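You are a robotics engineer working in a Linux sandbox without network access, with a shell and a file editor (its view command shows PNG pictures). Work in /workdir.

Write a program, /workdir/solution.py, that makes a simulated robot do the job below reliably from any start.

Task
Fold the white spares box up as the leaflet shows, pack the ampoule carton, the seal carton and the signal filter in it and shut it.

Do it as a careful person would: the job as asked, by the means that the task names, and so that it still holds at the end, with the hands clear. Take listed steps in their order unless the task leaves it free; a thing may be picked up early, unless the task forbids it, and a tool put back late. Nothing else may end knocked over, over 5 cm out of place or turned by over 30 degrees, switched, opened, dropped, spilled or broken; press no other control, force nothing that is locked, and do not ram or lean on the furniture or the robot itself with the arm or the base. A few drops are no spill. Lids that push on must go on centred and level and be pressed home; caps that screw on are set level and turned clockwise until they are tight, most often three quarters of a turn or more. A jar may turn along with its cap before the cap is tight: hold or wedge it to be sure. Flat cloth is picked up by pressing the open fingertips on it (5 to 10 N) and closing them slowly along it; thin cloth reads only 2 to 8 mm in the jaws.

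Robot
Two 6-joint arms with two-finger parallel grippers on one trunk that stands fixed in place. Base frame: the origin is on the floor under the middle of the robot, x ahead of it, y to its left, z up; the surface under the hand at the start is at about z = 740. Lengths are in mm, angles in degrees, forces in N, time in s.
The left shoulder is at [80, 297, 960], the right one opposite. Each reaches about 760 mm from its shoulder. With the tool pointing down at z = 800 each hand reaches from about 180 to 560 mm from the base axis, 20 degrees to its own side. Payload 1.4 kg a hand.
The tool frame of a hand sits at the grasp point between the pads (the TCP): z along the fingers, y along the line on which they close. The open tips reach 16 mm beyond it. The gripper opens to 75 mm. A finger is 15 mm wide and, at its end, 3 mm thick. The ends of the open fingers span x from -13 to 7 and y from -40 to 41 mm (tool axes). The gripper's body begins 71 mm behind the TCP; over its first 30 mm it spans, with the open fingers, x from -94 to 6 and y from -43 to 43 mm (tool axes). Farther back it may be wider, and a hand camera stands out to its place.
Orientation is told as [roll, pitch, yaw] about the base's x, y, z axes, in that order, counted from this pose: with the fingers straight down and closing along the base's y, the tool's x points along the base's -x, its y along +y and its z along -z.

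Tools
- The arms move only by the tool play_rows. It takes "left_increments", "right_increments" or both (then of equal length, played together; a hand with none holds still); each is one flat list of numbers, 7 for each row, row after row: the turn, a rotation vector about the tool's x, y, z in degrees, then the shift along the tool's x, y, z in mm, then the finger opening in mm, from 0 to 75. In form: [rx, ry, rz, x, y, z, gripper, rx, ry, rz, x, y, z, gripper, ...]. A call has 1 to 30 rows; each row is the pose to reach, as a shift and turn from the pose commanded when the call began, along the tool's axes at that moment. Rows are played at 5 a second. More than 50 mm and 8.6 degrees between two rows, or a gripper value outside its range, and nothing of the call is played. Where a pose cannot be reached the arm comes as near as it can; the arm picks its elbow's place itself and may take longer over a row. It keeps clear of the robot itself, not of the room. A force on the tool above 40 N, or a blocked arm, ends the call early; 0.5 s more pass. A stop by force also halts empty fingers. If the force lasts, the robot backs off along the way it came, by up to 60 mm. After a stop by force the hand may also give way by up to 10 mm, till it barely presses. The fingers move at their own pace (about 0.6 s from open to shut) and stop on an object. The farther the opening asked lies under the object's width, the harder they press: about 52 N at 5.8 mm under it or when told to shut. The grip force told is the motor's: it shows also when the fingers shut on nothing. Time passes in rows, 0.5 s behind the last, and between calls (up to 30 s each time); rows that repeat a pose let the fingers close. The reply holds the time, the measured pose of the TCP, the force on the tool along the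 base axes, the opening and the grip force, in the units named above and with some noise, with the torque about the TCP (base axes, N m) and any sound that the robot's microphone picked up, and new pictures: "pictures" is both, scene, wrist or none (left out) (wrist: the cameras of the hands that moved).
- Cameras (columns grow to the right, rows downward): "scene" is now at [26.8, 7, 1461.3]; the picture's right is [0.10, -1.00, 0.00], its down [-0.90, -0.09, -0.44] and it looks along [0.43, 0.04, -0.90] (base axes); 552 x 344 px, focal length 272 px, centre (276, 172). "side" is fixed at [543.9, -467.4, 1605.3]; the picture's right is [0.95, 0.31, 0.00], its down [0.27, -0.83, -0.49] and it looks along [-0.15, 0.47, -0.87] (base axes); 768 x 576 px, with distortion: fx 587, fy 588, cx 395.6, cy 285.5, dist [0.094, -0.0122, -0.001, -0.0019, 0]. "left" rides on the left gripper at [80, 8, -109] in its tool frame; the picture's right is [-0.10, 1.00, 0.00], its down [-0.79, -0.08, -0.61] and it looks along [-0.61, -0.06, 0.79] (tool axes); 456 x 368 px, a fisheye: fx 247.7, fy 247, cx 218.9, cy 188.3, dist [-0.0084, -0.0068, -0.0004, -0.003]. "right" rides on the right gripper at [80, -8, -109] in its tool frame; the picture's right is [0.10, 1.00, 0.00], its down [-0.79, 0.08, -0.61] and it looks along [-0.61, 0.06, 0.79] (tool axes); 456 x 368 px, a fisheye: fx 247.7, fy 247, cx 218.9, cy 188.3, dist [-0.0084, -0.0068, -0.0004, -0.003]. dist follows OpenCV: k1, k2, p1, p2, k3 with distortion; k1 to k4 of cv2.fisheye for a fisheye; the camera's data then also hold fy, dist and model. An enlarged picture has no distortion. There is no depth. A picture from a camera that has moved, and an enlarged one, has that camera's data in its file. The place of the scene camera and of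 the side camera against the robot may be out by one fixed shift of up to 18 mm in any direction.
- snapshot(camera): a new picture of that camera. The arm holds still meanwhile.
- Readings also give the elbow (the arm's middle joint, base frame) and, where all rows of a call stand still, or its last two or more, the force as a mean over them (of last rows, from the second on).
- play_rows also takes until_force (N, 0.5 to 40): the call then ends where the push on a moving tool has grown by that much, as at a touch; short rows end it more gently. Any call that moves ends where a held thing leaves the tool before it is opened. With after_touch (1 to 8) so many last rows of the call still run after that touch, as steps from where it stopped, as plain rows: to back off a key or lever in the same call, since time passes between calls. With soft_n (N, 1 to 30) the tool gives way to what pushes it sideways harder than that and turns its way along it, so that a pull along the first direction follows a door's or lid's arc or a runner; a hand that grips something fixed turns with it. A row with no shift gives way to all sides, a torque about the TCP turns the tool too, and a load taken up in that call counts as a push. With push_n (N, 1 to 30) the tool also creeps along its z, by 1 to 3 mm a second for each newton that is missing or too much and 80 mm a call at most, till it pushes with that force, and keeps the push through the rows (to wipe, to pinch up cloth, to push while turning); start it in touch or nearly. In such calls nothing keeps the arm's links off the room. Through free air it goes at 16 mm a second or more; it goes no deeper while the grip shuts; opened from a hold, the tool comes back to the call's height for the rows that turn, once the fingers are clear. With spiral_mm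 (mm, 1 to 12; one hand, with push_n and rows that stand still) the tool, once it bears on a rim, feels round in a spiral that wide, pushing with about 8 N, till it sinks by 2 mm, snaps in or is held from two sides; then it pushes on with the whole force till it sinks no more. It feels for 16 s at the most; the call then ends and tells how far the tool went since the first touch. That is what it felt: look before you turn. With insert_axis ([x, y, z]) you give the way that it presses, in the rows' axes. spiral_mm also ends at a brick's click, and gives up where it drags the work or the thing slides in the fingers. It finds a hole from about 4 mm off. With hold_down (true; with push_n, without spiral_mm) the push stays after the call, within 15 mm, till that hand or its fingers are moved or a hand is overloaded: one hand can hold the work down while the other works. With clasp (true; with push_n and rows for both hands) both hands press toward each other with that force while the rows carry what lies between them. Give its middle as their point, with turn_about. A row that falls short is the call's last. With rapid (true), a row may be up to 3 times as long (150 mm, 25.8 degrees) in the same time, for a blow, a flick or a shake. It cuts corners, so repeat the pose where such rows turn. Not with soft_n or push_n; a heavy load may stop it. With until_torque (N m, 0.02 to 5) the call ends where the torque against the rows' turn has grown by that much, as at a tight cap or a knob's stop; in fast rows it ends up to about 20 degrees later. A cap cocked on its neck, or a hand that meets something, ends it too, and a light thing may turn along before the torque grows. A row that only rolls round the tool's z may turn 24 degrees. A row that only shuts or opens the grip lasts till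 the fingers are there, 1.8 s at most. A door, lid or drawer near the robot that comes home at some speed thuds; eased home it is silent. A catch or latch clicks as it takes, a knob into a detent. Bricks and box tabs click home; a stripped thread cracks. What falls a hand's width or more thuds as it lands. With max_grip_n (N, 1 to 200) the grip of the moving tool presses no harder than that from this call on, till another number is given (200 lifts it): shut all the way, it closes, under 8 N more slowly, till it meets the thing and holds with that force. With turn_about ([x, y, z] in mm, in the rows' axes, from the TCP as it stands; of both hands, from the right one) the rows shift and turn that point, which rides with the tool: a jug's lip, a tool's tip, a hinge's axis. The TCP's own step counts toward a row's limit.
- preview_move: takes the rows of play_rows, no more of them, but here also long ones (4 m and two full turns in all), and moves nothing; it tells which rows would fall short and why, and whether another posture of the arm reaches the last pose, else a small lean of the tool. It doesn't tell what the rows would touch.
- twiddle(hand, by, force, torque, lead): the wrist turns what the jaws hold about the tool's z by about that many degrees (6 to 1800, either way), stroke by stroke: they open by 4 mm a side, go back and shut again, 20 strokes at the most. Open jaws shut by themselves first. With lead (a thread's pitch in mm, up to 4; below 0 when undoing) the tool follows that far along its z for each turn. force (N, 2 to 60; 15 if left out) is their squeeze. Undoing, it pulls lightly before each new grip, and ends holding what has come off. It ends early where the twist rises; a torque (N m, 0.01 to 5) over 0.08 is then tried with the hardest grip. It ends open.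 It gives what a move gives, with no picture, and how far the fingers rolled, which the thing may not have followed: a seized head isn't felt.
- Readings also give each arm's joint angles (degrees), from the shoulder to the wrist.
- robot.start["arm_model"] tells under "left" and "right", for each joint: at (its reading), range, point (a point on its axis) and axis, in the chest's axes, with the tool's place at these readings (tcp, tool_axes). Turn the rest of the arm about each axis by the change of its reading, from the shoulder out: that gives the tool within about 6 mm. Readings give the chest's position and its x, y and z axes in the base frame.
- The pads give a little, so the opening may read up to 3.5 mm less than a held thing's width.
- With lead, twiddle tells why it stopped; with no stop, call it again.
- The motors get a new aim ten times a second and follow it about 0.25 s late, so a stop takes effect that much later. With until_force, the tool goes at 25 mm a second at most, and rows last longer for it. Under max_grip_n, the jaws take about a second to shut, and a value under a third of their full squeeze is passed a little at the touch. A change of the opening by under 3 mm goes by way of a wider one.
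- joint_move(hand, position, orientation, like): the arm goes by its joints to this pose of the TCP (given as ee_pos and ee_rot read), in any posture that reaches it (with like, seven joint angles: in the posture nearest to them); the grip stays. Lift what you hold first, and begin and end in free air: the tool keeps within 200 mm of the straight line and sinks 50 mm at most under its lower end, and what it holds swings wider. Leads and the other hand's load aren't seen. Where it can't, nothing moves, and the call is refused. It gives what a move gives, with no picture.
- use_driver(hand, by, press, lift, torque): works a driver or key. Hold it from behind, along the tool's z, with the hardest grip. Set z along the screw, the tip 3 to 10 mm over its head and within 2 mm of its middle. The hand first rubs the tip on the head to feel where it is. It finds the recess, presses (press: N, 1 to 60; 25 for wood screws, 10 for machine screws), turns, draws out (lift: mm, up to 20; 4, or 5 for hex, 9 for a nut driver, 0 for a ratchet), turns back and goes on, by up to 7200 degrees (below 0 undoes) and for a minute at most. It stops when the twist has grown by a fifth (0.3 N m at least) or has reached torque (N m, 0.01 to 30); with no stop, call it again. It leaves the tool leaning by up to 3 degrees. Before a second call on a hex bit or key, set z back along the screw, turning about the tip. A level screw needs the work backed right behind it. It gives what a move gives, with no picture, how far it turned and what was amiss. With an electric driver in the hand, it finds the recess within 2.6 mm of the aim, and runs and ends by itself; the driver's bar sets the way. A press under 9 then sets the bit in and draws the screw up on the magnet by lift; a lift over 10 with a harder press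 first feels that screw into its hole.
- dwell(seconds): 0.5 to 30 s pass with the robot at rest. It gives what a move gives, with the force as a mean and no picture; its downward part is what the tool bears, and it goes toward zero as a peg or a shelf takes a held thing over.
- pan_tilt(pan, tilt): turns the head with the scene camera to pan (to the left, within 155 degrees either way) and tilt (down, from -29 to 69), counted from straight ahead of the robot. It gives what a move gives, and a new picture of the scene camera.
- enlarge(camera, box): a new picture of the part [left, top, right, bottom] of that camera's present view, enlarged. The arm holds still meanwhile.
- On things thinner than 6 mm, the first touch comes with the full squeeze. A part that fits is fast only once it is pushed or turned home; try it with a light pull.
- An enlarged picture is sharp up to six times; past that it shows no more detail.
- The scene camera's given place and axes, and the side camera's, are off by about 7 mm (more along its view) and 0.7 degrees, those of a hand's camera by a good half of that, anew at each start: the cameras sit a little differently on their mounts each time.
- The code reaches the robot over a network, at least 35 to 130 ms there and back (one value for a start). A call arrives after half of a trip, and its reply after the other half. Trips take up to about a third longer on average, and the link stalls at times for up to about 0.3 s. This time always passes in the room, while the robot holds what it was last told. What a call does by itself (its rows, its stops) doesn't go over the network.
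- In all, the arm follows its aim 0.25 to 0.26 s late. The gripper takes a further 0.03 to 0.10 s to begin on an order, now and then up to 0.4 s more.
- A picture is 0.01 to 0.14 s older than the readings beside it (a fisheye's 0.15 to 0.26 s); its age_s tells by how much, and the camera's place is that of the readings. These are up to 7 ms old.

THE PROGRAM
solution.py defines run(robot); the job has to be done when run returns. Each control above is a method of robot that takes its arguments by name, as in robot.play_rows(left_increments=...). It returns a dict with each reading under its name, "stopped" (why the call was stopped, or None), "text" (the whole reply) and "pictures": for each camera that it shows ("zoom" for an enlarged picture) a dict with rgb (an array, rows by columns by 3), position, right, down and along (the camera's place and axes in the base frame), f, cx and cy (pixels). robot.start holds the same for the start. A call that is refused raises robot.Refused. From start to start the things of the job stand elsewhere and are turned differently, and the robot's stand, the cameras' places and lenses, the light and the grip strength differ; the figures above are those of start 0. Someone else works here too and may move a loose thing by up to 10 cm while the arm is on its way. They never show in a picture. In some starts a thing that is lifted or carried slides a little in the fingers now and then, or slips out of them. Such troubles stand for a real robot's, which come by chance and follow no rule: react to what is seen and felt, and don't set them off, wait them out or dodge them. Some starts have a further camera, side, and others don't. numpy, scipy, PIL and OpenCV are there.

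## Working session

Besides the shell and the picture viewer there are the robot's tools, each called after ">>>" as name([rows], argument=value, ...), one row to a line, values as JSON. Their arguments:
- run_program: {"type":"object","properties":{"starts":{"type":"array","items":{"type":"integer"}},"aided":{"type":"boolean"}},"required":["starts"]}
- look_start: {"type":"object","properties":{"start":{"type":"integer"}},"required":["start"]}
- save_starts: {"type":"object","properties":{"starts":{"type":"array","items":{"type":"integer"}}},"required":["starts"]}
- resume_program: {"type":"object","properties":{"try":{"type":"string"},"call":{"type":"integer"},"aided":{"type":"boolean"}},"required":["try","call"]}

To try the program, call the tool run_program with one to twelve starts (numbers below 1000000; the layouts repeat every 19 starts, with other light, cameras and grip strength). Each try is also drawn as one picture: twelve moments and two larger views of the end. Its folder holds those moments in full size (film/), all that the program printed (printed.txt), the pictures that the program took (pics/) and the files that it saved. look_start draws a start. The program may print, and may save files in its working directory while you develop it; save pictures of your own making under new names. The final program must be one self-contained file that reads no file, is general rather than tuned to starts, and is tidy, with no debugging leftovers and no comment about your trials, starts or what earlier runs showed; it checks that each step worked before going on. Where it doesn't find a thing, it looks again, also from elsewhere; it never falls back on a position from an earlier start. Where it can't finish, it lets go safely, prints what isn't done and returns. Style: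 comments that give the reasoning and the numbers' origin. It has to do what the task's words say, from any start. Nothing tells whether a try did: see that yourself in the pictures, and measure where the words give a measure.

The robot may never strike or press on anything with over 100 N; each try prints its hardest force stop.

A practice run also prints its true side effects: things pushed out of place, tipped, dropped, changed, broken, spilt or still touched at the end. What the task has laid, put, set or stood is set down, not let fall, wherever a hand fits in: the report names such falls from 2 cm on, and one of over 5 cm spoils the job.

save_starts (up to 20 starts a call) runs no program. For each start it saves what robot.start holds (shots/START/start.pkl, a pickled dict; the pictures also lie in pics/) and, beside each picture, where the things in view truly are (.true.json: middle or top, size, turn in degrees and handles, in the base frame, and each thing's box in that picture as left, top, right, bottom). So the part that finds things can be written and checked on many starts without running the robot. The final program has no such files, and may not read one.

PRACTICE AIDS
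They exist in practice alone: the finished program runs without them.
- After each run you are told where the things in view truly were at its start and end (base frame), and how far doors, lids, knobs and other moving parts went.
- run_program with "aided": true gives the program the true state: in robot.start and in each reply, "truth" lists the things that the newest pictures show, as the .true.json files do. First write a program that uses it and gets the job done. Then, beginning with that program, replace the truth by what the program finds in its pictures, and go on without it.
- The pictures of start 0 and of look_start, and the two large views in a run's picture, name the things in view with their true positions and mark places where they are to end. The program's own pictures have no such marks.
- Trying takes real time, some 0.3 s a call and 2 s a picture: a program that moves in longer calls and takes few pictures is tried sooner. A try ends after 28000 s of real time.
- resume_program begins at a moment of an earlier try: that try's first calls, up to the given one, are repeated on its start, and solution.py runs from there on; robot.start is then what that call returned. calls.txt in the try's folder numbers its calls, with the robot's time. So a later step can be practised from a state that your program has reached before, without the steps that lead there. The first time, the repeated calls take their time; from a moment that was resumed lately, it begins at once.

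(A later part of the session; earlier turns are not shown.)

>>> run_program(starts=[20,23,24,25,26,27,29,30,31,33,37,15], aided=true)

```text
start 20: the program ran to its end; ended at 1491 s after 862 calls; force stops 4, the hardest at 40 N; side effects: none; picture: runs/058_start20/film.png
truly, at the start (base frame, mm): white spares box middle [321.0, 76.0, 741.0], turned -28.0 degrees; ampoule carton middle [341.0, -279.0, 750.0], turned 35.0 degrees; white spares box inside top [322.0, 78.0, 743.0], turned -28.0 degrees; seal carton middle [494.0, -210.0, 750.0], turned 174.0 degrees; signal filter middle [476.0, 439.0, 750.0], turned -31.0 degrees; white spares box back wall middle [371.0, 169.0, 741.0], turned to -0.0 degrees (shut 90.0, open 0.0); white spares box lid middle [419.0, 258.0, 741.0], turned to 0.0 degrees (shut 90.0, open 0.0); white spares box right front ear middle [381.0, -78.0, 741.0], turned to -0.0 degrees (shut 90.0, open 0.0); white spares box inner wall middle [246.0, -65.0, 741.0], turned to 0.0 degrees (shut 90.0, open 0.0); white spares box wall top middle [259.0, -41.0, 741.0], turned to -0.0 degrees (shut 90.0, open 0.0); white spares box front wall middle [272.0, -17.0, 741.0], turned to -0.0 degrees (shut 90.0, open 0.0); white spares box left back ear middle [261.0, 228.0, 741.0], turned to 0.0 degrees (shut 90.0, open 0.0); white spares box left lid wing middle [319.0, 315.0, 741.0], turned to 0.0 degrees (shut 90.0, open 0.0); white spares box right back ear middle [482.0, 110.0, 741.0], turned to 0.0 degrees (shut 90.0, open 0.0); white spares box right lid wing middle [522.0, 206.0, 741.0], turned to 0.0 degrees (shut 90.0, open 0.0); white spares box lid flap middle [464.0, 343.0, 741.0], turned to 0.0 degrees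 (shut 90.0, open 0.0)
truly, at the end (base frame, mm): white spares box middle [372.0, -83.0, 741.0], turned -4.0 degrees; ampoule carton middle [392.0, -109.0, 753.0], turned -3.0 degrees; white spares box inside top [372.0, -82.0, 743.0], turned -4.0 degrees; seal carton middle [398.0, -46.0, 753.0], turned 177.0 degrees; signal filter middle [317.0, -71.0, 753.0], turned -96.0 degrees
truly, parts that move: white spares box back wall turns from 90 (shut) to 0 (open) degrees: -0 at the start, -1.2 to 90.9 on the way, 52.9 at the end; white spares box lid turns from 90 (shut) to 0 (open) degrees: 0 at the start, -0.3 to 91.5 on the way, 56.6 at the end; white spares box right front ear turns from 90 (shut) to 0 (open) degrees: -0 at the start, -16.3 to 157.7 on the way, 89.6 at the end; white spares box inner wall turns from 90 (shut) to 0 (open) degrees: 0 at the start, 0 to 108.6 on the way, 99 at the end; white spares box wall top turns from 90 (shut) to 0 (open) degrees: -0 at the start, -0.3 to 97.4 on the way, 80 at the end; white spares box front wall turns from 90 (shut) to 0 (open) degrees: -0 at the start, -3.5 to 90.7 on the way, 89.5 at the end; white spares box left back ear turns from 90 (shut) to 0 (open) degrees: 0 at the start, -25.7 to 157.7 on the way, 88.7 at the end; white spares box left lid wing turns from 90 (shut) to 0 (open) degrees: 0 at the start, 0 to 168 on the way, 93.6 at the end

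start 23: the program ran to its end; ended at 844 s after 492 calls; force stops 0; side effects: none; picture: runs/058_start23/film.png
truly, at the start (base frame, mm): white spares box middle [382.0, -148.0, 741.0], turned -15.0 degrees; ampoule carton middle [566.0, -363.0, 750.0], turned 128.0 degrees; white spares box inside top [383.0, -146.0, 743.0], turned -15.0 degrees; seal carton middle [407.0, -439.0, 750.0], turned 127.0 degrees; signal filter middle [346.0, 401.0, 750.0], turned -88.0 degrees; white spares box left back ear middle [289.0, -13.0, 741.0], turned to 0.0 degrees (shut 90.0, open 0.0); white spares box left lid wing middle [326.0, 85.0, 741.0], turned to 0.0 degrees (shut 90.0, open 0.0); white spares box left side middle [261.0, -114.0, 741.0], turned to 0.0 degrees (shut 90.0, open 0.0); white spares box back wall middle [410.0, -46.0, 741.0], turned to -0.0 degrees (shut 90.0, open 0.0); white spares box lid middle [437.0, 51.0, 741.0], turned to 0.0 degrees (shut 90.0, open 0.0); white spares box left front ear middle [233.0, -218.0, 741.0], turned to -0.0 degrees (shut 90.0, open 0.0); white spares box lid flap middle [462.0, 144.0, 741.0], turned to 0.0 degrees (shut 90.0, open 0.0); white spares box front wall middle [354.0, -250.0, 741.0], turned to -0.0 degrees (shut 90.0, open 0.0); white spares box right back ear middle [531.0, -80.0, 741.0], turned to 0.0 degrees (shut 90.0, open 0.0); white spares box right lid wing middle [549.0, 24.0, 741.0], turned to 0.0 degrees (shut 90.0, open 0.0); white spares box wall top middle [347.0, -276.0, 741.0], turned to -0.0 degrees (shut 90.0, open 0.0)
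truly, at the end (base frame, mm): white spares box middle [374.0, -55.0, 741.0], turned 0.0 degrees; ampoule carton middle [481.0, -401.0, 750.0], turned 128.0 degrees; white spares box inside top [374.0, -53.0, 743.0], turned 0.0 degrees; seal carton middle [407.0, -439.0, 750.0], turned 127.0 degrees; signal filter middle [346.0, 401.0, 750.0], turned -88.0 degrees
truly, parts that move: white spares box left back ear turns from 90 (shut) to 0 (open) degrees: 0 at the start, -28.2 to 157.9 on the way, 90.9 at the end; white spares box left lid wing turns from 90 (shut) to 0 (open) degrees: 0 at the start, 0 to 0.4 on the way, 0.3 at the end; white spares box left side turns from 90 (shut) to 0 (open) degrees: 0 at the start, 0 to 148.2 on the way, 87.8 at the end; white spares box back wall turns from 90 (shut) to 0 (open) degrees: -0 at the start, -1.2 to 1.6 on the way, 0 at the end; white spares box lid turns from 90 (shut) to 0 (open) degrees: 0 at the start, -0.3 to 0.7 on the way, -0 at the end; white spares box left front ear turns from 90 (shut) to 0 (open) degrees: -0 at the start, -27.8 to 157.3 on the way, 88.4 at the end; white spares box lid flap turns from 90 (shut) to 0 (open) degrees: 0 at the start, 0 to 0 on the way, 0 at the end; white spares box front wall turns from 90 (shut) to 0 (open) degrees: -0 at the start, -6.7 to 2.2 on the way, 0.1 at the end
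FAILED roll_front Trouble('the inner wall got away')

start 24: the program ran to its end; ended at 1218 s after 656 calls; force stops 2, the hardest at 40 N; side effects: none; picture: runs/058_start24/film.png
truly, at the start (base frame, mm): white spares box middle [307.0, -70.0, 741.0], turned -6.0 degrees; ampoule carton middle [509.0, -298.0, 750.0], turned -23.0 degrees; white spares box inside top [307.0, -68.0, 743.0], turned -6.0 degrees; seal carton middle [403.0, -406.0, 750.0], turned 47.0 degrees; signal filter middle [267.0, 415.0, 750.0], turned -114.0 degrees; white spares box back wall middle [318.0, 35.0, 741.0], turned to -0.0 degrees (shut 90.0, open 0.0); white spares box wall top middle [293.0, -202.0, 741.0], turned to -0.0 degrees (shut 90.0, open 0.0); white spares box inner wall middle [290.0, -229.0, 741.0], turned to -0.0 degrees (shut 90.0, open 0.0); white spares box front wall middle [295.0, -175.0, 741.0], turned to -0.0 degrees (shut 90.0, open 0.0); white spares box lid middle [328.0, 135.0, 741.0], turned to 0.0 degrees (shut 90.0, open 0.0); white spares box right front ear middle [420.0, -190.0, 741.0], turned to -0.0 degrees (shut 90.0, open 0.0); white spares box right lid wing middle [443.0, 126.0, 741.0], turned to 0.0 degrees (shut 90.0, open 0.0); white spares box right back ear middle [442.0, 22.0, 741.0], turned to 0.0 degrees (shut 90.0, open 0.0); white spares box left lid wing middle [214.0, 150.0, 741.0], turned to 0.0 degrees (shut 90.0, open 0.0); white spares box left back ear middle [193.0, 48.0, 741.0], turned to 0.0 degrees (shut 90.0, open 0.0); white spares box lid flap middle [338.0, 231.0, 741.0], turned to 0.0 degrees (shut 90.0, open 0.0)
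truly, at the end (base frame, mm): white spares box middle [382.0, -89.0, 741.0], turned -1.0 degrees; ampoule carton middle [402.0, -113.0, 753.0], turned 1.0 degrees; white spares box inside top [382.0, -87.0, 743.0], turned -1.0 degrees; seal carton middle [405.0, -53.0, 753.0], turned -180.0 degrees; signal filter middle [327.0, -81.0, 753.0], turned 89.0 degrees
truly, parts that move: white spares box back wall turns from 90 (shut) to 0 (open) degrees: -0 at the start, -2.9 to 91.1 on the way, 87.8 at the end; white spares box wall top turns from 90 (shut) to 0 (open) degrees: -0 at the start, -0.1 to 96.8 on the way, 80.7 at the end; white spares box inner wall turns from 90 (shut) to 0 (open) degrees: -0 at the start, -0 to 108.8 on the way, 98.3 at the end; white spares box front wall turns from 90 (shut) to 0 (open) degrees: -0 at the start, -3.7 to 90.6 on the way, 89.5 at the end; white spares box lid turns from 90 (shut) to 0 (open) degrees: 0 at the start, -0.3 to 94.4 on the way, 94.4 at the end; white spares box right front ear turns from 90 (shut) to 0 (open) degrees: -0 at the start, -29 to 157.1 on the way, 89.6 at the end; white spares box right lid wing turns from 90 (shut) to 0 (open) degrees: 0 at the start, 0 to 123.8 on the way, 87.9 at the end; white spares box right back ear turns from 90 (shut) to 0 (open) degrees: 0 at the start, -29.5 to 157.3 on the way, 90.7 at the end

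start 25: the program ran to its end; ended at 1449 s after 783 calls; force stops 4, the hardest at 40 N; side effects: none; picture: runs/058_start25/film.png
truly, at the start (base frame, mm): white spares box middle [373.0, -38.0, 741.0], turned -3.0 degrees; ampoule carton middle [610.0, -187.0, 750.0], turned -157.0 degrees; white spares box inside top [373.0, -36.0, 743.0], turned -3.0 degrees; seal carton middle [504.0, -355.0, 750.0], turned 163.0 degrees; signal filter middle [425.0, 374.0, 750.0], turned 31.0 degrees; white spares box back wall middle [378.0, 68.0, 741.0], turned to -0.0 degrees (shut 90.0, open 0.0); white spares box left back ear middle [253.0, 73.0, 741.0], turned to 0.0 degrees (shut 90.0, open 0.0); white spares box lid middle [383.0, 168.0, 741.0], turned to 0.0 degrees (shut 90.0, open 0.0); white spares box left lid wing middle [267.0, 176.0, 741.0], turned to 0.0 degrees (shut 90.0, open 0.0); white spares box left side middle [248.0, -32.0, 741.0], turned to 0.0 degrees (shut 90.0, open 0.0); white spares box lid flap middle [387.0, 264.0, 741.0], turned to 0.0 degrees (shut 90.0, open 0.0); white spares box right back ear middle [503.0, 61.0, 741.0], turned to 0.0 degrees (shut 90.0, open 0.0); white spares box right lid wing middle [498.0, 166.0, 741.0], turned to 0.0 degrees (shut 90.0, open 0.0); white spares box right side middle [499.0, -44.0, 741.0], turned to 0.0 degrees (shut 90.0, open 0.0); white spares box front wall middle [369.0, -144.0, 741.0], turned to -0.0 degrees (shut 90.0, open 0.0); white spares box left front ear middle [243.0, -140.0, 741.0], turned to -0.0 degrees (shut 90.0, open 0.0)
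truly, at the end (base frame, mm): white spares box middle [385.0, -74.0, 741.0], turned -1.0 degrees; ampoule carton middle [406.0, -99.0, 753.0], turned -179.0 degrees; white spares box inside top [385.0, -73.0, 743.0], turned -1.0 degrees; signal filter middle [328.0, -67.0, 753.0], turned -91.0 degrees
truly, parts that move: white spares box back wall turns from 90 (shut) to 0 (open) degrees: -0 at the start, -1.9 to 91 on the way, 87.5 at the end; white spares box left back ear turns from 90 (shut) to 0 (open) degrees: 0 at the start, -33.5 to 158.7 on the way, 89.4 at the end; white spares box lid turns from 90 (shut) to 0 (open) degrees: 0 at the start, -0.2 to 94.4 on the way, 94.4 at the end; white spares box left lid wing turns from 90 (shut) to 0 (open) degrees: 0 at the start, 0 to 170.6 on the way, 93.8 at the end; white spares box left side turns from 90 (shut) to 0 (open) degrees: 0 at the start, 0 to 149.5 on the way, 89.6 at the end; white spares box lid flap turns from 90 (shut) to 0 (open) degrees: 0 at the start, 0 to 117 on the way, 85.4 at the end; white spares box right back ear turns from 90 (shut) to 0 (open) degrees: 0 at the start, -28.4 to 157.5 on the way, 89.4 at the end; white spares box right lid wing turns from 90 (shut) to 0 (open) degrees: 0 at the start, 0 to 167.6 on the way, 89.6 at the end

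start 26: the program ran to its end; ended at 215 s after 129 calls; force stops 0; side effects: none; picture: runs/058_start26/film.png
truly, at the start (base frame, mm): white spares box middle [303.0, 63.0, 741.0], turned 8.0 degrees; ampoule carton middle [378.0, -218.0, 750.0], turned -76.0 degrees; white spares box inside top [302.0, 65.0, 743.0], turned 8.0 degrees; seal carton middle [467.0, -191.0, 750.0], turned -87.0 degrees; signal filter middle [418.0, 437.0, 750.0], turned 7.0 degrees; white spares box inner wall middle [325.0, -95.0, 741.0], turned to -0.0 degrees (shut 90.0, open 0.0); white spares box wall top middle [321.0, -69.0, 741.0], turned to -0.0 degrees (shut 90.0, open 0.0); white spares box right back ear middle [413.0, 185.0, 741.0], turned to 0.0 degrees (shut 90.0, open 0.0); white spares box front wall middle [317.0, -41.0, 741.0], turned to -0.0 degrees (shut 90.0, open 0.0); white spares box back wall middle [288.0, 168.0, 741.0], turned to -0.0 degrees (shut 90.0, open 0.0); white spares box right side middle [427.0, 81.0, 741.0], turned to 0.0 degrees (shut 90.0, open 0.0); white spares box right lid wing middle [388.0, 287.0, 741.0], turned to 0.0 degrees (shut 90.0, open 0.0); white spares box lid middle [274.0, 268.0, 741.0], turned to 0.0 degrees (shut 90.0, open 0.0); white spares box left front ear middle [193.0, -60.0, 741.0], turned to -0.0 degrees (shut 90.0, open 0.0); white spares box right front ear middle [442.0, -26.0, 741.0], turned to -0.0 degrees (shut 90.0, open 0.0); white spares box left back ear middle [164.0, 150.0, 741.0], turned to 0.0 degrees (shut 90.0, open 0.0)
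truly, at the end (base frame, mm): white spares box middle [303.0, 63.0, 741.0], turned 8.0 degrees; ampoule carton middle [378.0, -218.0, 750.0], turned -76.0 degrees; white spares box inside top [302.0, 65.0, 743.0], turned 8.0 degrees; seal carton middle [467.0, -191.0, 750.0], turned -87.0 degrees; signal filter middle [418.0, 437.0, 750.0], turned 7.0 degrees; white spares box lid flap middle [261.0, 363.0, 741.0], turned to 0.0 degrees (shut 90.0, open 0.0)
truly, parts that move: white spares box inner wall turns from 90 (shut) to 0 (open) degrees: -0 at the start, -0 to -0 on the way, -0 at the end; white spares box wall top turns from 90 (shut) to 0 (open) degrees: -0 at the start, -0 to -0 on the way, -0 at the end; white spares box right back ear turns from 90 (shut) to 0 (open) degrees: 0 at the start, 0 to 0 on the way, 0 at the end; white spares box front wall turns from 90 (shut) to 0 (open) degrees: -0 at the start, -0 to -0 on the way, -0 at the end; white spares box back wall turns from 90 (shut) to 0 (open) degrees: -0 at the start, -0 to -0 on the way, -0 at the end; white spares box right side turns from 90 (shut) to 0 (open) degrees: 0 at the start, 0 to 0 on the way, 0 at the end; white spares box right lid wing turns from 90 (shut) to 0 (open) degrees: 0 at the start, 0 to 0 on the way, 0 at the end; white spares box lid turns from 90 (shut) to 0 (open) degrees: 0 at the start, 0 to 0 on the way, 0 at the end
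FAILED prepare Trouble('the left arm could not be calibrated')

start 27: the program ran to its end; ended at 1706 s after 931 calls; force stops 0; side effects: none; picture: runs/058_start27/film.png
truly, at the start (base frame, mm): white spares box middle [378.0, -17.0, 741.0], turned 5.0 degrees; ampoule carton middle [439.0, -276.0, 750.0], turned -4.0 degrees; white spares box inside top [378.0, -15.0, 743.0], turned 5.0 degrees; seal carton middle [300.0, -391.0, 750.0], turned 84.0 degrees; signal filter middle [335.0, 390.0, 750.0], turned 109.0 degrees; white spares box inner wall middle [391.0, -176.0, 741.0], turned to -0.0 degrees (shut 90.0, open 0.0); white spares box wall top middle [389.0, -149.0, 741.0], turned to -0.0 degrees (shut 90.0, open 0.0); white spares box front wall middle [387.0, -122.0, 741.0], turned to -0.0 degrees (shut 90.0, open 0.0); white spares box left front ear middle [262.0, -134.0, 741.0], turned to -0.0 degrees (shut 90.0, open 0.0); white spares box left back ear middle [244.0, 78.0, 741.0], turned to 0.0 degrees (shut 90.0, open 0.0); white spares box back wall middle [369.0, 89.0, 741.0], turned to -0.0 degrees (shut 90.0, open 0.0); white spares box left lid wing middle [245.0, 182.0, 741.0], turned to 0.0 degrees (shut 90.0, open 0.0); white spares box left side middle [252.0, -27.0, 741.0], turned to 0.0 degrees (shut 90.0, open 0.0); white spares box lid middle [360.0, 189.0, 741.0], turned to 0.0 degrees (shut 90.0, open 0.0); white spares box right front ear middle [512.0, -113.0, 741.0], turned to -0.0 degrees (shut 90.0, open 0.0); white spares box right side middle [503.0, -6.0, 741.0], turned to 0.0 degrees (shut 90.0, open 0.0)
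truly, at the end (base frame, mm): white spares box middle [387.0, -67.0, 741.0], turned -2.0 degrees; ampoule carton middle [407.0, -93.0, 753.0], turned -1.0 degrees; white spares box inside top [387.0, -66.0, 743.0], turned -2.0 degrees; seal carton middle [407.0, -32.0, 753.0], turned 180.0 degrees; signal filter middle [334.0, -58.0, 753.0], turned 89.0 degrees
truly, parts that move: white spares box inner wall turns from 90 (shut) to 0 (open) degrees: -0 at the start, -0.1 to 115.2 on the way, 97.6 at the end; white spares box wall top turns from 90 (shut) to 0 (open) degrees: -0 at the start, -0.3 to 97.7 on the way, 81.5 at the end; white spares box front wall turns from 90 (shut) to 0 (open) degrees: -0 at the start, -4.8 to 90.7 on the way, 89.5 at the end; white spares box left front ear turns from 90 (shut) to 0 (open) degrees: -0 at the start, -20.6 to 157.1 on the way, 89.6 at the end; white spares box left back ear turns from 90 (shut) to 0 (open) degrees: 0 at the start, -20.9 to 157.8 on the way, 88.9 at the end; white spares box back wall turns from 90 (shut) to 0 (open) degrees: -0 at the start, -1.4 to 91.4 on the way, 53.5 at the end; white spares box left lid wing turns from 90 (shut) to 0 (open) degrees: 0 at the start, 0 to 165.4 on the way, 90.2 at the end; white spares box left side turns from 90 (shut) to 0 (open) degrees: 0 at the start, 0 to 145.2 on the way, 88.9 at the end

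start 29: the program ran to its end; ended at 1334 s after 772 calls; force stops 2, the hardest at 40 N; side effects: none; picture: runs/058_start29/film.png
truly, at the start (base frame, mm): white spares box middle [428.0, -128.0, 741.0], turned -12.0 degrees; ampoule carton middle [343.0, -416.0, 750.0], turned -41.0 degrees; white spares box inside top [428.0, -127.0, 743.0], turned -12.0 degrees; seal carton middle [646.0, -366.0, 750.0], turned -137.0 degrees; signal filter middle [450.0, 271.0, 750.0], turned -106.0 degrees; white spares box left back ear middle [326.0, 0.0, 741.0], turned to 0.0 degrees (shut 90.0, open 0.0); white spares box left side middle [305.0, -103.0, 741.0], turned to 0.0 degrees (shut 90.0, open 0.0); white spares box left lid wing middle [357.0, 100.0, 741.0], turned to 0.0 degrees (shut 90.0, open 0.0); white spares box left front ear middle [283.0, -208.0, 741.0], turned to -0.0 degrees (shut 90.0, open 0.0); white spares box back wall middle [449.0, -25.0, 741.0], turned to -0.0 degrees (shut 90.0, open 0.0); white spares box inner wall middle [396.0, -285.0, 741.0], turned to -0.0 degrees (shut 90.0, open 0.0); white spares box wall top middle [401.0, -259.0, 741.0], turned to -0.0 degrees (shut 90.0, open 0.0); white spares box front wall middle [407.0, -232.0, 741.0], turned to -0.0 degrees (shut 90.0, open 0.0); white spares box lid middle [469.0, 74.0, 741.0], turned to 0.0 degrees (shut 90.0, open 0.0); white spares box lid flap middle [489.0, 168.0, 741.0], turned to 0.0 degrees (shut 90.0, open 0.0); white spares box right front ear middle [529.0, -259.0, 741.0], turned to -0.0 degrees (shut 90.0, open 0.0)
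truly, at the end (base frame, mm): white spares box middle [354.0, -82.0, 741.0], turned -2.0 degrees; ampoule carton middle [377.0, -108.0, 753.0], turned -2.0 degrees; white spares box inside top [354.0, -80.0, 743.0], turned -2.0 degrees; seal carton middle [380.0, -45.0, 753.0], turned 179.0 degrees; signal filter middle [297.0, -73.0, 753.0], turned -92.0 degrees
truly, parts that move: white spares box left back ear turns from 90 (shut) to 0 (open) degrees: 0 at the start, -23.3 to 157.2 on the way, 89.4 at the end; white spares box left side turns from 90 (shut) to 0 (open) degrees: 0 at the start, 0 to 146.1 on the way, 89.6 at the end; white spares box left lid wing turns from 90 (shut) to 0 (open) degrees: 0 at the start, 0 to 172 on the way, 93.7 at the end; white spares box left front ear turns from 90 (shut) to 0 (open) degrees: -0 at the start, -23 to 157.3 on the way, 89.6 at the end; white spares box back wall turns from 90 (shut) to 0 (open) degrees: -0 at the start, -1.4 to 90.9 on the way, 87.5 at the end; white spares box inner wall turns from 90 (shut) to 0 (open) degrees: -0 at the start, -0 to 112.8 on the way, 98.8 at the end; white spares box wall top turns from 90 (shut) to 0 (open) degrees: -0 at the start, -0.3 to 98.1 on the way, 80.2 at the end; white spares box front wall turns from 90 (shut) to 0 (open) degrees: -0 at the start, -3.7 to 90.8 on the way, 89.5 at the end

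start 30: the program ran to its end; ended at 1474 s after 868 calls; force stops 4, the hardest at 40 N; side effects: none; picture: runs/058_start30/film.png
truly, at the start (base frame, mm): white spares box middle [419.0, -66.0, 741.0], turned 4.0 degrees; ampoule carton middle [333.0, -492.0, 750.0], turned -94.0 degrees; white spares box inside top [419.0, -64.0, 743.0], turned 4.0 degrees; seal carton middle [483.0, -355.0, 750.0], turned 173.0 degrees; signal filter middle [631.0, 226.0, 750.0], turned -100.0 degrees; white spares box left back ear middle [286.0, 29.0, 741.0], turned to 0.0 degrees (shut 90.0, open 0.0); white spares box left lid wing middle [288.0, 134.0, 741.0], turned to 0.0 degrees (shut 90.0, open 0.0); white spares box left side middle [294.0, -75.0, 741.0], turned to 0.0 degrees (shut 90.0, open 0.0); white spares box back wall middle [411.0, 40.0, 741.0], turned to -0.0 degrees (shut 90.0, open 0.0); white spares box lid middle [403.0, 140.0, 741.0], turned to 0.0 degrees (shut 90.0, open 0.0); white spares box left front ear middle [302.0, -183.0, 741.0], turned to -0.0 degrees (shut 90.0, open 0.0); white spares box lid flap middle [396.0, 236.0, 741.0], turned to 0.0 degrees (shut 90.0, open 0.0); white spares box front wall middle [427.0, -171.0, 741.0], turned to -0.0 degrees (shut 90.0, open 0.0); white spares box right back ear middle [536.0, 49.0, 741.0], turned to 0.0 degrees (shut 90.0, open 0.0); white spares box right lid wing middle [518.0, 152.0, 741.0], turned to 0.0 degrees (shut 90.0, open 0.0); white spares box wall top middle [429.0, -199.0, 741.0], turned to -0.0 degrees (shut 90.0, open 0.0)
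truly, at the end (base frame, mm): white spares box middle [366.0, -70.0, 741.0], turned 1.0 degrees; ampoule carton middle [387.0, -96.0, 753.0], turned 1.0 degrees; white spares box inside top [366.0, -69.0, 743.0], turned 1.0 degrees; seal carton middle [388.0, -35.0, 753.0], turned -179.0 degrees; signal filter middle [308.0, -64.0, 753.0], turned -90.0 degrees
truly, parts that move: white spares box left back ear turns from 90 (shut) to 0 (open) degrees: 0 at the start, -33 to 158.1 on the way, 89.6 at the end; white spares box left lid wing turns from 90 (shut) to 0 (open) degrees: 0 at the start, 0 to 168.3 on the way, 93.8 at the end; white spares box left side turns from 90 (shut) to 0 (open) degrees: 0 at the start, 0 to 149.4 on the way, 89.8 at the end; white spares box back wall turns from 90 (shut) to 0 (open) degrees: -0 at the start, -1.2 to 90.9 on the way, 87.5 at the end; white spares box lid turns from 90 (shut) to 0 (open) degrees: 0 at the start, -0.2 to 94.5 on the way, 94.5 at the end; white spares box left front ear turns from 90 (shut) to 0 (open) degrees: -0 at the start, -32.5 to 157.9 on the way, 89.6 at the end; white spares box lid flap turns from 90 (shut) to 0 (open) degrees: 0 at the start, 0 to 125.3 on the way, 85.2 at the end; white spares box front wall turns from 90 (shut) to 0 (open) degrees: -0 at the start, -6.4 to 90.6 on the way, 89.5 at the end

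start 31: the program ran to its end; ended at 1332 s after 743 calls; force stops 0; side effects: none; picture: runs/058_start31/film.png
truly, at the start (base frame, mm): white spares box middle [413.0, 0.0, 741.0], turned 9.0 degrees; ampoule carton middle [452.0, -441.0, 750.0], turned -61.0 degrees; white spares box inside top [413.0, 2.0, 743.0], turned 9.0 degrees; seal carton middle [614.0, -204.0, 750.0], turned -159.0 degrees; signal filter middle [301.0, 429.0, 750.0], turned -58.0 degrees; white spares box left front ear middle [307.0, -126.0, 741.0], turned to -0.0 degrees (shut 90.0, open 0.0); white spares box left side middle [289.0, -19.0, 741.0], turned to 0.0 degrees (shut 90.0, open 0.0); white spares box front wall middle [430.0, -104.0, 741.0], turned to -0.0 degrees (shut 90.0, open 0.0); white spares box wall top middle [435.0, -131.0, 741.0], turned to -0.0 degrees (shut 90.0, open 0.0); white spares box inner wall middle [439.0, -158.0, 741.0], turned to -0.0 degrees (shut 90.0, open 0.0); white spares box left back ear middle [273.0, 84.0, 741.0], turned to 0.0 degrees (shut 90.0, open 0.0); white spares box left lid wing middle [266.0, 189.0, 741.0], turned to 0.0 degrees (shut 90.0, open 0.0); white spares box back wall middle [397.0, 105.0, 741.0], turned to -0.0 degrees (shut 90.0, open 0.0); white spares box lid middle [381.0, 204.0, 741.0], turned to 0.0 degrees (shut 90.0, open 0.0); white spares box right front ear middle [554.0, -86.0, 741.0], turned to -0.0 degrees (shut 90.0, open 0.0); white spares box right side middle [538.0, 20.0, 741.0], turned to 0.0 degrees (shut 90.0, open 0.0)
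truly, at the end (base frame, mm): white spares box middle [378.0, -65.0, 741.0], turned 1.0 degrees; ampoule carton middle [402.0, -90.0, 753.0], turned 1.0 degrees; white spares box inside top [378.0, -63.0, 743.0], turned 1.0 degrees; seal carton middle [400.0, -28.0, 753.0], turned -177.0 degrees; signal filter middle [323.0, -61.0, 753.0], turned -89.0 degrees
truly, parts that move: white spares box left front ear turns from 90 (shut) to 0 (open) degrees: -0 at the start, -25.6 to 157.5 on the way, 89.6 at the end; white spares box left side turns from 90 (shut) to 0 (open) degrees: 0 at the start, 0 to 147 on the way, 89.7 at the end; white spares box front wall turns from 90 (shut) to 0 (open) degrees: -0 at the start, -5.2 to 90.6 on the way, 89.5 at the end; white spares box wall top turns from 90 (shut) to 0 (open) degrees: -0 at the start, -0.3 to 98.5 on the way, 80.8 at the end; white spares box inner wall turns from 90 (shut) to 0 (open) degrees: -0 at the start, -0 to 114.2 on the way, 98.2 at the end; white spares box left back ear turns from 90 (shut) to 0 (open) degrees: 0 at the start, -26 to 157.6 on the way, 89.4 at the end; white spares box left lid wing turns from 90 (shut) to 0 (open) degrees: 0 at the start, 0 to 167.3 on the way, 93.3 at the end; white spares box back wall turns from 90 (shut) to 0 (open) degrees: -0 at the start, -1 to 90.9 on the way, 87.5 at the end

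start 33: the program ran to its end; ended at 1751 s after 897 calls; force stops 1, the hardest at 40 N; side effects: none; picture: runs/058_start33/film.png
truly, at the start (base frame, mm): white spares box middle [310.0, -78.0, 741.0], turned -12.0 degrees; ampoule carton middle [328.0, -365.0, 750.0], turned -149.0 degrees; white spares box inside top [310.0, -76.0, 743.0], turned -12.0 degrees; seal carton middle [600.0, -236.0, 750.0], turned 61.0 degrees; signal filter middle [390.0, 363.0, 750.0], turned -77.0 degrees; white spares box front wall middle [289.0, -182.0, 741.0], turned to -0.0 degrees (shut 90.0, open 0.0); white spares box wall top middle [283.0, -208.0, 741.0], turned to -0.0 degrees (shut 90.0, open 0.0); white spares box right front ear middle [411.0, -209.0, 741.0], turned to -0.0 degrees (shut 90.0, open 0.0); white spares box inner wall middle [278.0, -235.0, 741.0], turned to -0.0 degrees (shut 90.0, open 0.0); white spares box left back ear middle [209.0, 50.0, 741.0], turned to 0.0 degrees (shut 90.0, open 0.0); white spares box right side middle [433.0, -104.0, 741.0], turned to 0.0 degrees (shut 90.0, open 0.0); white spares box back wall middle [331.0, 25.0, 741.0], turned to -0.0 degrees (shut 90.0, open 0.0); white spares box left lid wing middle [239.0, 150.0, 741.0], turned to 0.0 degrees (shut 90.0, open 0.0); white spares box lid middle [352.0, 124.0, 741.0], turned to 0.0 degrees (shut 90.0, open 0.0); white spares box left side middle [187.0, -53.0, 741.0], turned to 0.0 degrees (shut 90.0, open 0.0); white spares box left front ear middle [165.0, -158.0, 741.0], turned to -0.0 degrees (shut 90.0, open 0.0)
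truly, at the end (base frame, mm): white spares box middle [430.0, 37.0, 741.0], turned 2.0 degrees; ampoule carton middle [454.0, 13.0, 753.0], turned -178.0 degrees; white spares box inside top [430.0, 39.0, 743.0], turned 2.0 degrees; seal carton middle [450.0, 80.0, 753.0], turned 3.0 degrees; signal filter middle [373.0, 45.0, 753.0], turned -88.0 degrees
truly, parts that move: white spares box front wall turns from 90 (shut) to 0 (open) degrees: -0 at the start, -4.5 to 90.7 on the way, 89.4 at the end; white spares box wall top turns from 90 (shut) to 0 (open) degrees: -0 at the start, -0.3 to 97.5 on the way, 85.7 at the end; white spares box right front ear turns from 90 (shut) to 0 (open) degrees: -0 at the start, -27.2 to 157.1 on the way, 89.6 at the end; white spares box inner wall turns from 90 (shut) to 0 (open) degrees: -0 at the start, -0 to 109.5 on the way, 93.4 at the end; white spares box left back ear turns from 90 (shut) to 0 (open) degrees: 0 at the start, -20.6 to 157.9 on the way, 89.2 at the end; white spares box right side turns from 90 (shut) to 0 (open) degrees: 0 at the start, 0 to 147.6 on the way, 89 at the end; white spares box back wall turns from 90 (shut) to 0 (open) degrees: -0 at the start, -1.8 to 91.1 on the way, 52.7 at the end; white spares box left lid wing turns from 90 (shut) to 0 (open) degrees: 0 at the start, 0 to 170.6 on the way, 94.6 at the end
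FAILED shut Trouble('it did not come out right')

start 37: the program ran to its end; ended at 1306 s after 748 calls; force stops 0; side effects: none; picture: runs/058_start37/film.png
truly, at the start (base frame, mm): white spares box middle [370.0, -124.0, 741.0], turned 26.0 degrees; ampoule carton middle [248.0, -383.0, 750.0], turned -81.0 degrees; white spares box inside top [370.0, -123.0, 743.0], turned 26.0 degrees; seal carton middle [488.0, -501.0, 750.0], turned 48.0 degrees; signal filter middle [365.0, 234.0, 750.0], turned 18.0 degrees; white spares box left front ear middle [305.0, -276.0, 741.0], turned to -0.0 degrees (shut 90.0, open 0.0); white spares box inner wall middle [441.0, -268.0, 741.0], turned to -0.0 degrees (shut 90.0, open 0.0); white spares box wall top middle [429.0, -244.0, 741.0], turned to -0.0 degrees (shut 90.0, open 0.0); white spares box front wall middle [417.0, -219.0, 741.0], turned to -0.0 degrees (shut 90.0, open 0.0); white spares box lid flap middle [238.0, 147.0, 741.0], turned to 0.0 degrees (shut 90.0, open 0.0); white spares box left side middle [257.0, -179.0, 741.0], turned to 0.0 degrees (shut 90.0, open 0.0); white spares box right lid wing middle [382.0, 115.0, 741.0], turned to 0.0 degrees (shut 90.0, open 0.0); white spares box lid middle [280.0, 61.0, 741.0], turned to 0.0 degrees (shut 90.0, open 0.0); white spares box left back ear middle [212.0, -85.0, 741.0], turned to 0.0 degrees (shut 90.0, open 0.0); white spares box right front ear middle [530.0, -166.0, 741.0], turned to -0.0 degrees (shut 90.0, open 0.0); white spares box right back ear middle [437.0, 25.0, 741.0], turned to 0.0 degrees (shut 90.0, open 0.0)
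truly, at the end (base frame, mm): white spares box middle [384.0, -88.0, 741.0], turned -2.0 degrees; ampoule carton middle [406.0, -113.0, 753.0], turned -1.0 degrees; white spares box inside top [384.0, -86.0, 743.0], turned -2.0 degrees; seal carton middle [407.0, -52.0, 753.0], turned 179.0 degrees; signal filter middle [326.0, -80.0, 753.0], turned -91.0 degrees
truly, parts that move: white spares box left front ear turns from 90 (shut) to 0 (open) degrees: -0 at the start, -19 to 156.9 on the way, 89.6 at the end; white spares box inner wall turns from 90 (shut) to 0 (open) degrees: -0 at the start, -0 to 114.4 on the way, 99.5 at the end; white spares box wall top turns from 90 (shut) to 0 (open) degrees: -0 at the start, -0.1 to 97.5 on the way, 79.5 at the end; white spares box front wall turns from 90 (shut) to 0 (open) degrees: -0 at the start, -4.7 to 90.6 on the way, 89.5 at the end; white spares box lid flap turns from 90 (shut) to 0 (open) degrees: 0 at the start, 0 to 120.9 on the way, 86.3 at the end; white spares box left side turns from 90 (shut) to 0 (open) degrees: 0 at the start, 0 to 144.6 on the way, 89.4 at the end; white spares box right lid wing turns from 90 (shut) to 0 (open) degrees: 0 at the start, 0 to 167.8 on the way, 89.4 at the end; white spares box lid turns from 90 (shut) to 0 (open) degrees: 0 at the start, -0.3 to 93.4 on the way, 93.4 at the end

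start 15: the program ran to its end; ended at 1248 s after 754 calls; force stops 0; side effects: none; picture: runs/058_start15/film.png
truly, at the start (base frame, mm): white spares box middle [334.0, -111.0, 741.0], turned 21.0 degrees; ampoule carton middle [431.0, -394.0, 750.0], turned 133.0 degrees; white spares box inside top [334.0, -109.0, 743.0], turned 21.0 degrees; seal carton middle [548.0, -324.0, 750.0], turned -176.0 degrees; signal filter middle [471.0, 377.0, 750.0], turned 148.0 degrees; white spares box back wall middle [296.0, -12.0, 741.0], turned to -0.0 degrees (shut 90.0, open 0.0); white spares box wall top middle [383.0, -235.0, 741.0], turned to -0.0 degrees (shut 90.0, open 0.0); white spares box front wall middle [373.0, -209.0, 741.0], turned to -0.0 degrees (shut 90.0, open 0.0); white spares box inner wall middle [392.0, -260.0, 741.0], turned to -0.0 degrees (shut 90.0, open 0.0); white spares box lid middle [259.0, 82.0, 741.0], turned to -0.0 degrees (shut 90.0, open 0.0); white spares box left front ear middle [256.0, -256.0, 741.0], turned to -0.0 degrees (shut 90.0, open 0.0); white spares box left back ear middle [179.0, -58.0, 741.0], turned to 0.0 degrees (shut 90.0, open 0.0); white spares box left lid wing middle [151.0, 42.0, 741.0], turned to 0.0 degrees (shut 90.0, open 0.0); white spares box right back ear middle [413.0, 33.0, 741.0], turned to 0.0 degrees (shut 90.0, open 0.0); white spares box right lid wing middle [366.0, 126.0, 741.0], turned to 0.0 degrees (shut 90.0, open 0.0); white spares box left side middle [217.0, -156.0, 741.0], turned to 0.0 degrees (shut 90.0, open 0.0)
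truly, at the end (base frame, mm): white spares box middle [381.0, -92.0, 741.0], turned -3.0 degrees; ampoule carton middle [403.0, -115.0, 753.0], turned 178.0 degrees; white spares box inside top [381.0, -90.0, 743.0], turned -3.0 degrees; seal carton middle [355.0, -52.0, 753.0], turned 178.0 degrees; signal filter middle [471.0, 377.0, 750.0], turned 148.0 degrees
truly, parts that move: white spares box back wall turns from 90 (shut) to 0 (open) degrees: -0 at the start, -1.1 to 78.2 on the way, 36.8 at the end; white spares box wall top turns from 90 (shut) to 0 (open) degrees: -0 at the start, -0.1 to 97.9 on the way, 80.2 at the end; white spares box front wall turns from 90 (shut) to 0 (open) degrees: -0 at the start, -4.8 to 90.6 on the way, 89.5 at the end; white spares box inner wall turns from 90 (shut) to 0 (open) degrees: -0 at the start, -0 to 110.9 on the way, 98.8 at the end; white spares box lid turns from 90 (shut) to 0 (open) degrees: -0 at the start, -0.2 to 26.8 on the way, 11.3 at the end; white spares box left front ear turns from 90 (shut) to 0 (open) degrees: -0 at the start, -26.9 to 157.6 on the way, 89.6 at the end; white spares box left back ear turns from 90 (shut) to 0 (open) degrees: 0 at the start, -27.3 to 157.8 on the way, 90.6 at the end; white spares box left lid wing turns from 90 (shut) to 0 (open) degrees: 0 at the start, 0 to 169 on the way, 94.4 at the end
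FAILED pack Trouble('the signal filter could not be moved')
```

```bash
cd /workdir; ./sm 58 | cut -c1-520
```

```text
15: prepare@0#0 raise_sid@158#110 t t t t t turn_ears@609#367 roll_fron@767#442 crease_li@820#479 raise_bac@1116#660 pack@1165#683 [there no room left for signal filt] [there no room left for signal filt] [there no room left for signal filt] [there no room left for signal filt] [there no room left for signal filt] [there no room left for signal filt] [there no room left for signal filt] [there no room left for signal filt] END t1225 fe-=90 fe+=90 fw=90 top=80 iw=99 fl=60 | 381 -92 741 y-3 t0
20: prepare@0#0 raise_sid@163#114 t t t t t t turn_ears@587#372 roll_fron@774#462 crease_li@829#499 raise_bac@1206#716 pack@1279#753 [signal filter not where put] shut@1363#809 end@1452#854 END t1478 fe-=90 fe+=90 fw=90 top=80 iw=99 | 372 -83 741 y-4 t0
23: prepare@0#0 raise_sid@146#99 t turn_ears@416#254 roll_fron@577#328 [inner wall got away] [inner wall got away] [inner wall got away] [inner wall got away] [inner wall got away] END t830 fe-=88 top=1 iw=1 | 374 -55 741 y0 t0
24: prepare@0#0 raise_sid@153#103 turn_ears@405#228 roll_fron@582#307 crease_li@636#345 t raise_bac@943#527 pack@993#550 [signal filter not where put] shut@1088#607 end@1178#648 END t1206 fe-=90 fe+=90 fw=90 top=81 iw=98 fl=85 | 382 -89 741 y-1 t0
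25: prepare@0#0 raise_sid@171#110 t turn_ears@611#347 roll_fron@782#426 crease_li@843#466 raise_bac@1181#661 pack@1233#684 shut@1319#734 end@1408#775 END t1436 fe-=90 fw=90 top=80 iw=99 fl=85 | 385 -74 741 y-1 t0
26: prepare@0#0 END t200  | 303 63 741 y8 t0
27: prepare@0#0 raise_sid@147#103 t turn_ears@569#334 roll_fron@728#408 crease_li@783#446 raise_bac@1162#673 pack@1210#696 shut@1292#746 end@1668#923 END t1694 fe-=90 fw=90 top=82 iw=98 | 387 -67 741 y-2 t0
29: prepare@0#0 raise_sid@152#103 t t turn_ears@440#272 roll_fron@603#349 crease_li@659#390 raise_bac@1039#629 pack@1114#666 shut@1213#726 end@1295#764 END t1322 fe-=90 fe+=90 fw=90 top=80 iw=99 fl=85 | 354 -82 741 y-2 t0
30: prepare@0#0 raise_sid@186#122 t t t t t turn_ears@569#368 roll_fron@735#445 crease_li@789#483 raise_bac@1194#736 pack@1247#760 shut@1354#823 end@1435#860 END t1462 fe-=90 fw=90 top=80 iw=99 fl=85 | 366 -70 741 y1 t0
31: prepare@0#0 raise_sid@169#113 turn_ears@491#282 roll_fron@656#357 crease_li@713#396 raise_bac@1016#585 pack@1065#608 [signal filter slipped out] shut@1207#696 end@1292#735 END t1320 fe-=90 fw=90 top=81 iw=98 fl=85 | 378 -65 741 y1 t0
33: prepare@0#0 raise_sid@181#121 turn_ears@472#264 roll_fron@662#352 crease_li@714#389 raise_bac@978#553 pack@1052#590 shut@1137#640 END t1738 be-=89 lid=57 w-=95 | 430 37 741 y2 t0
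37: prepare@0#0 raise_sid@167#115 t t turn_ears@503#317 roll_fron@684#404 crease_li@738#441 raise_bac@1042#623 pack@1096#647 [signal filter not where put] shut@1183#703 end@1266#740 END t1294 fe-=90 fw=90 top=80 iw=100 fl=86 | 384 -88 741 y-2 t0
```

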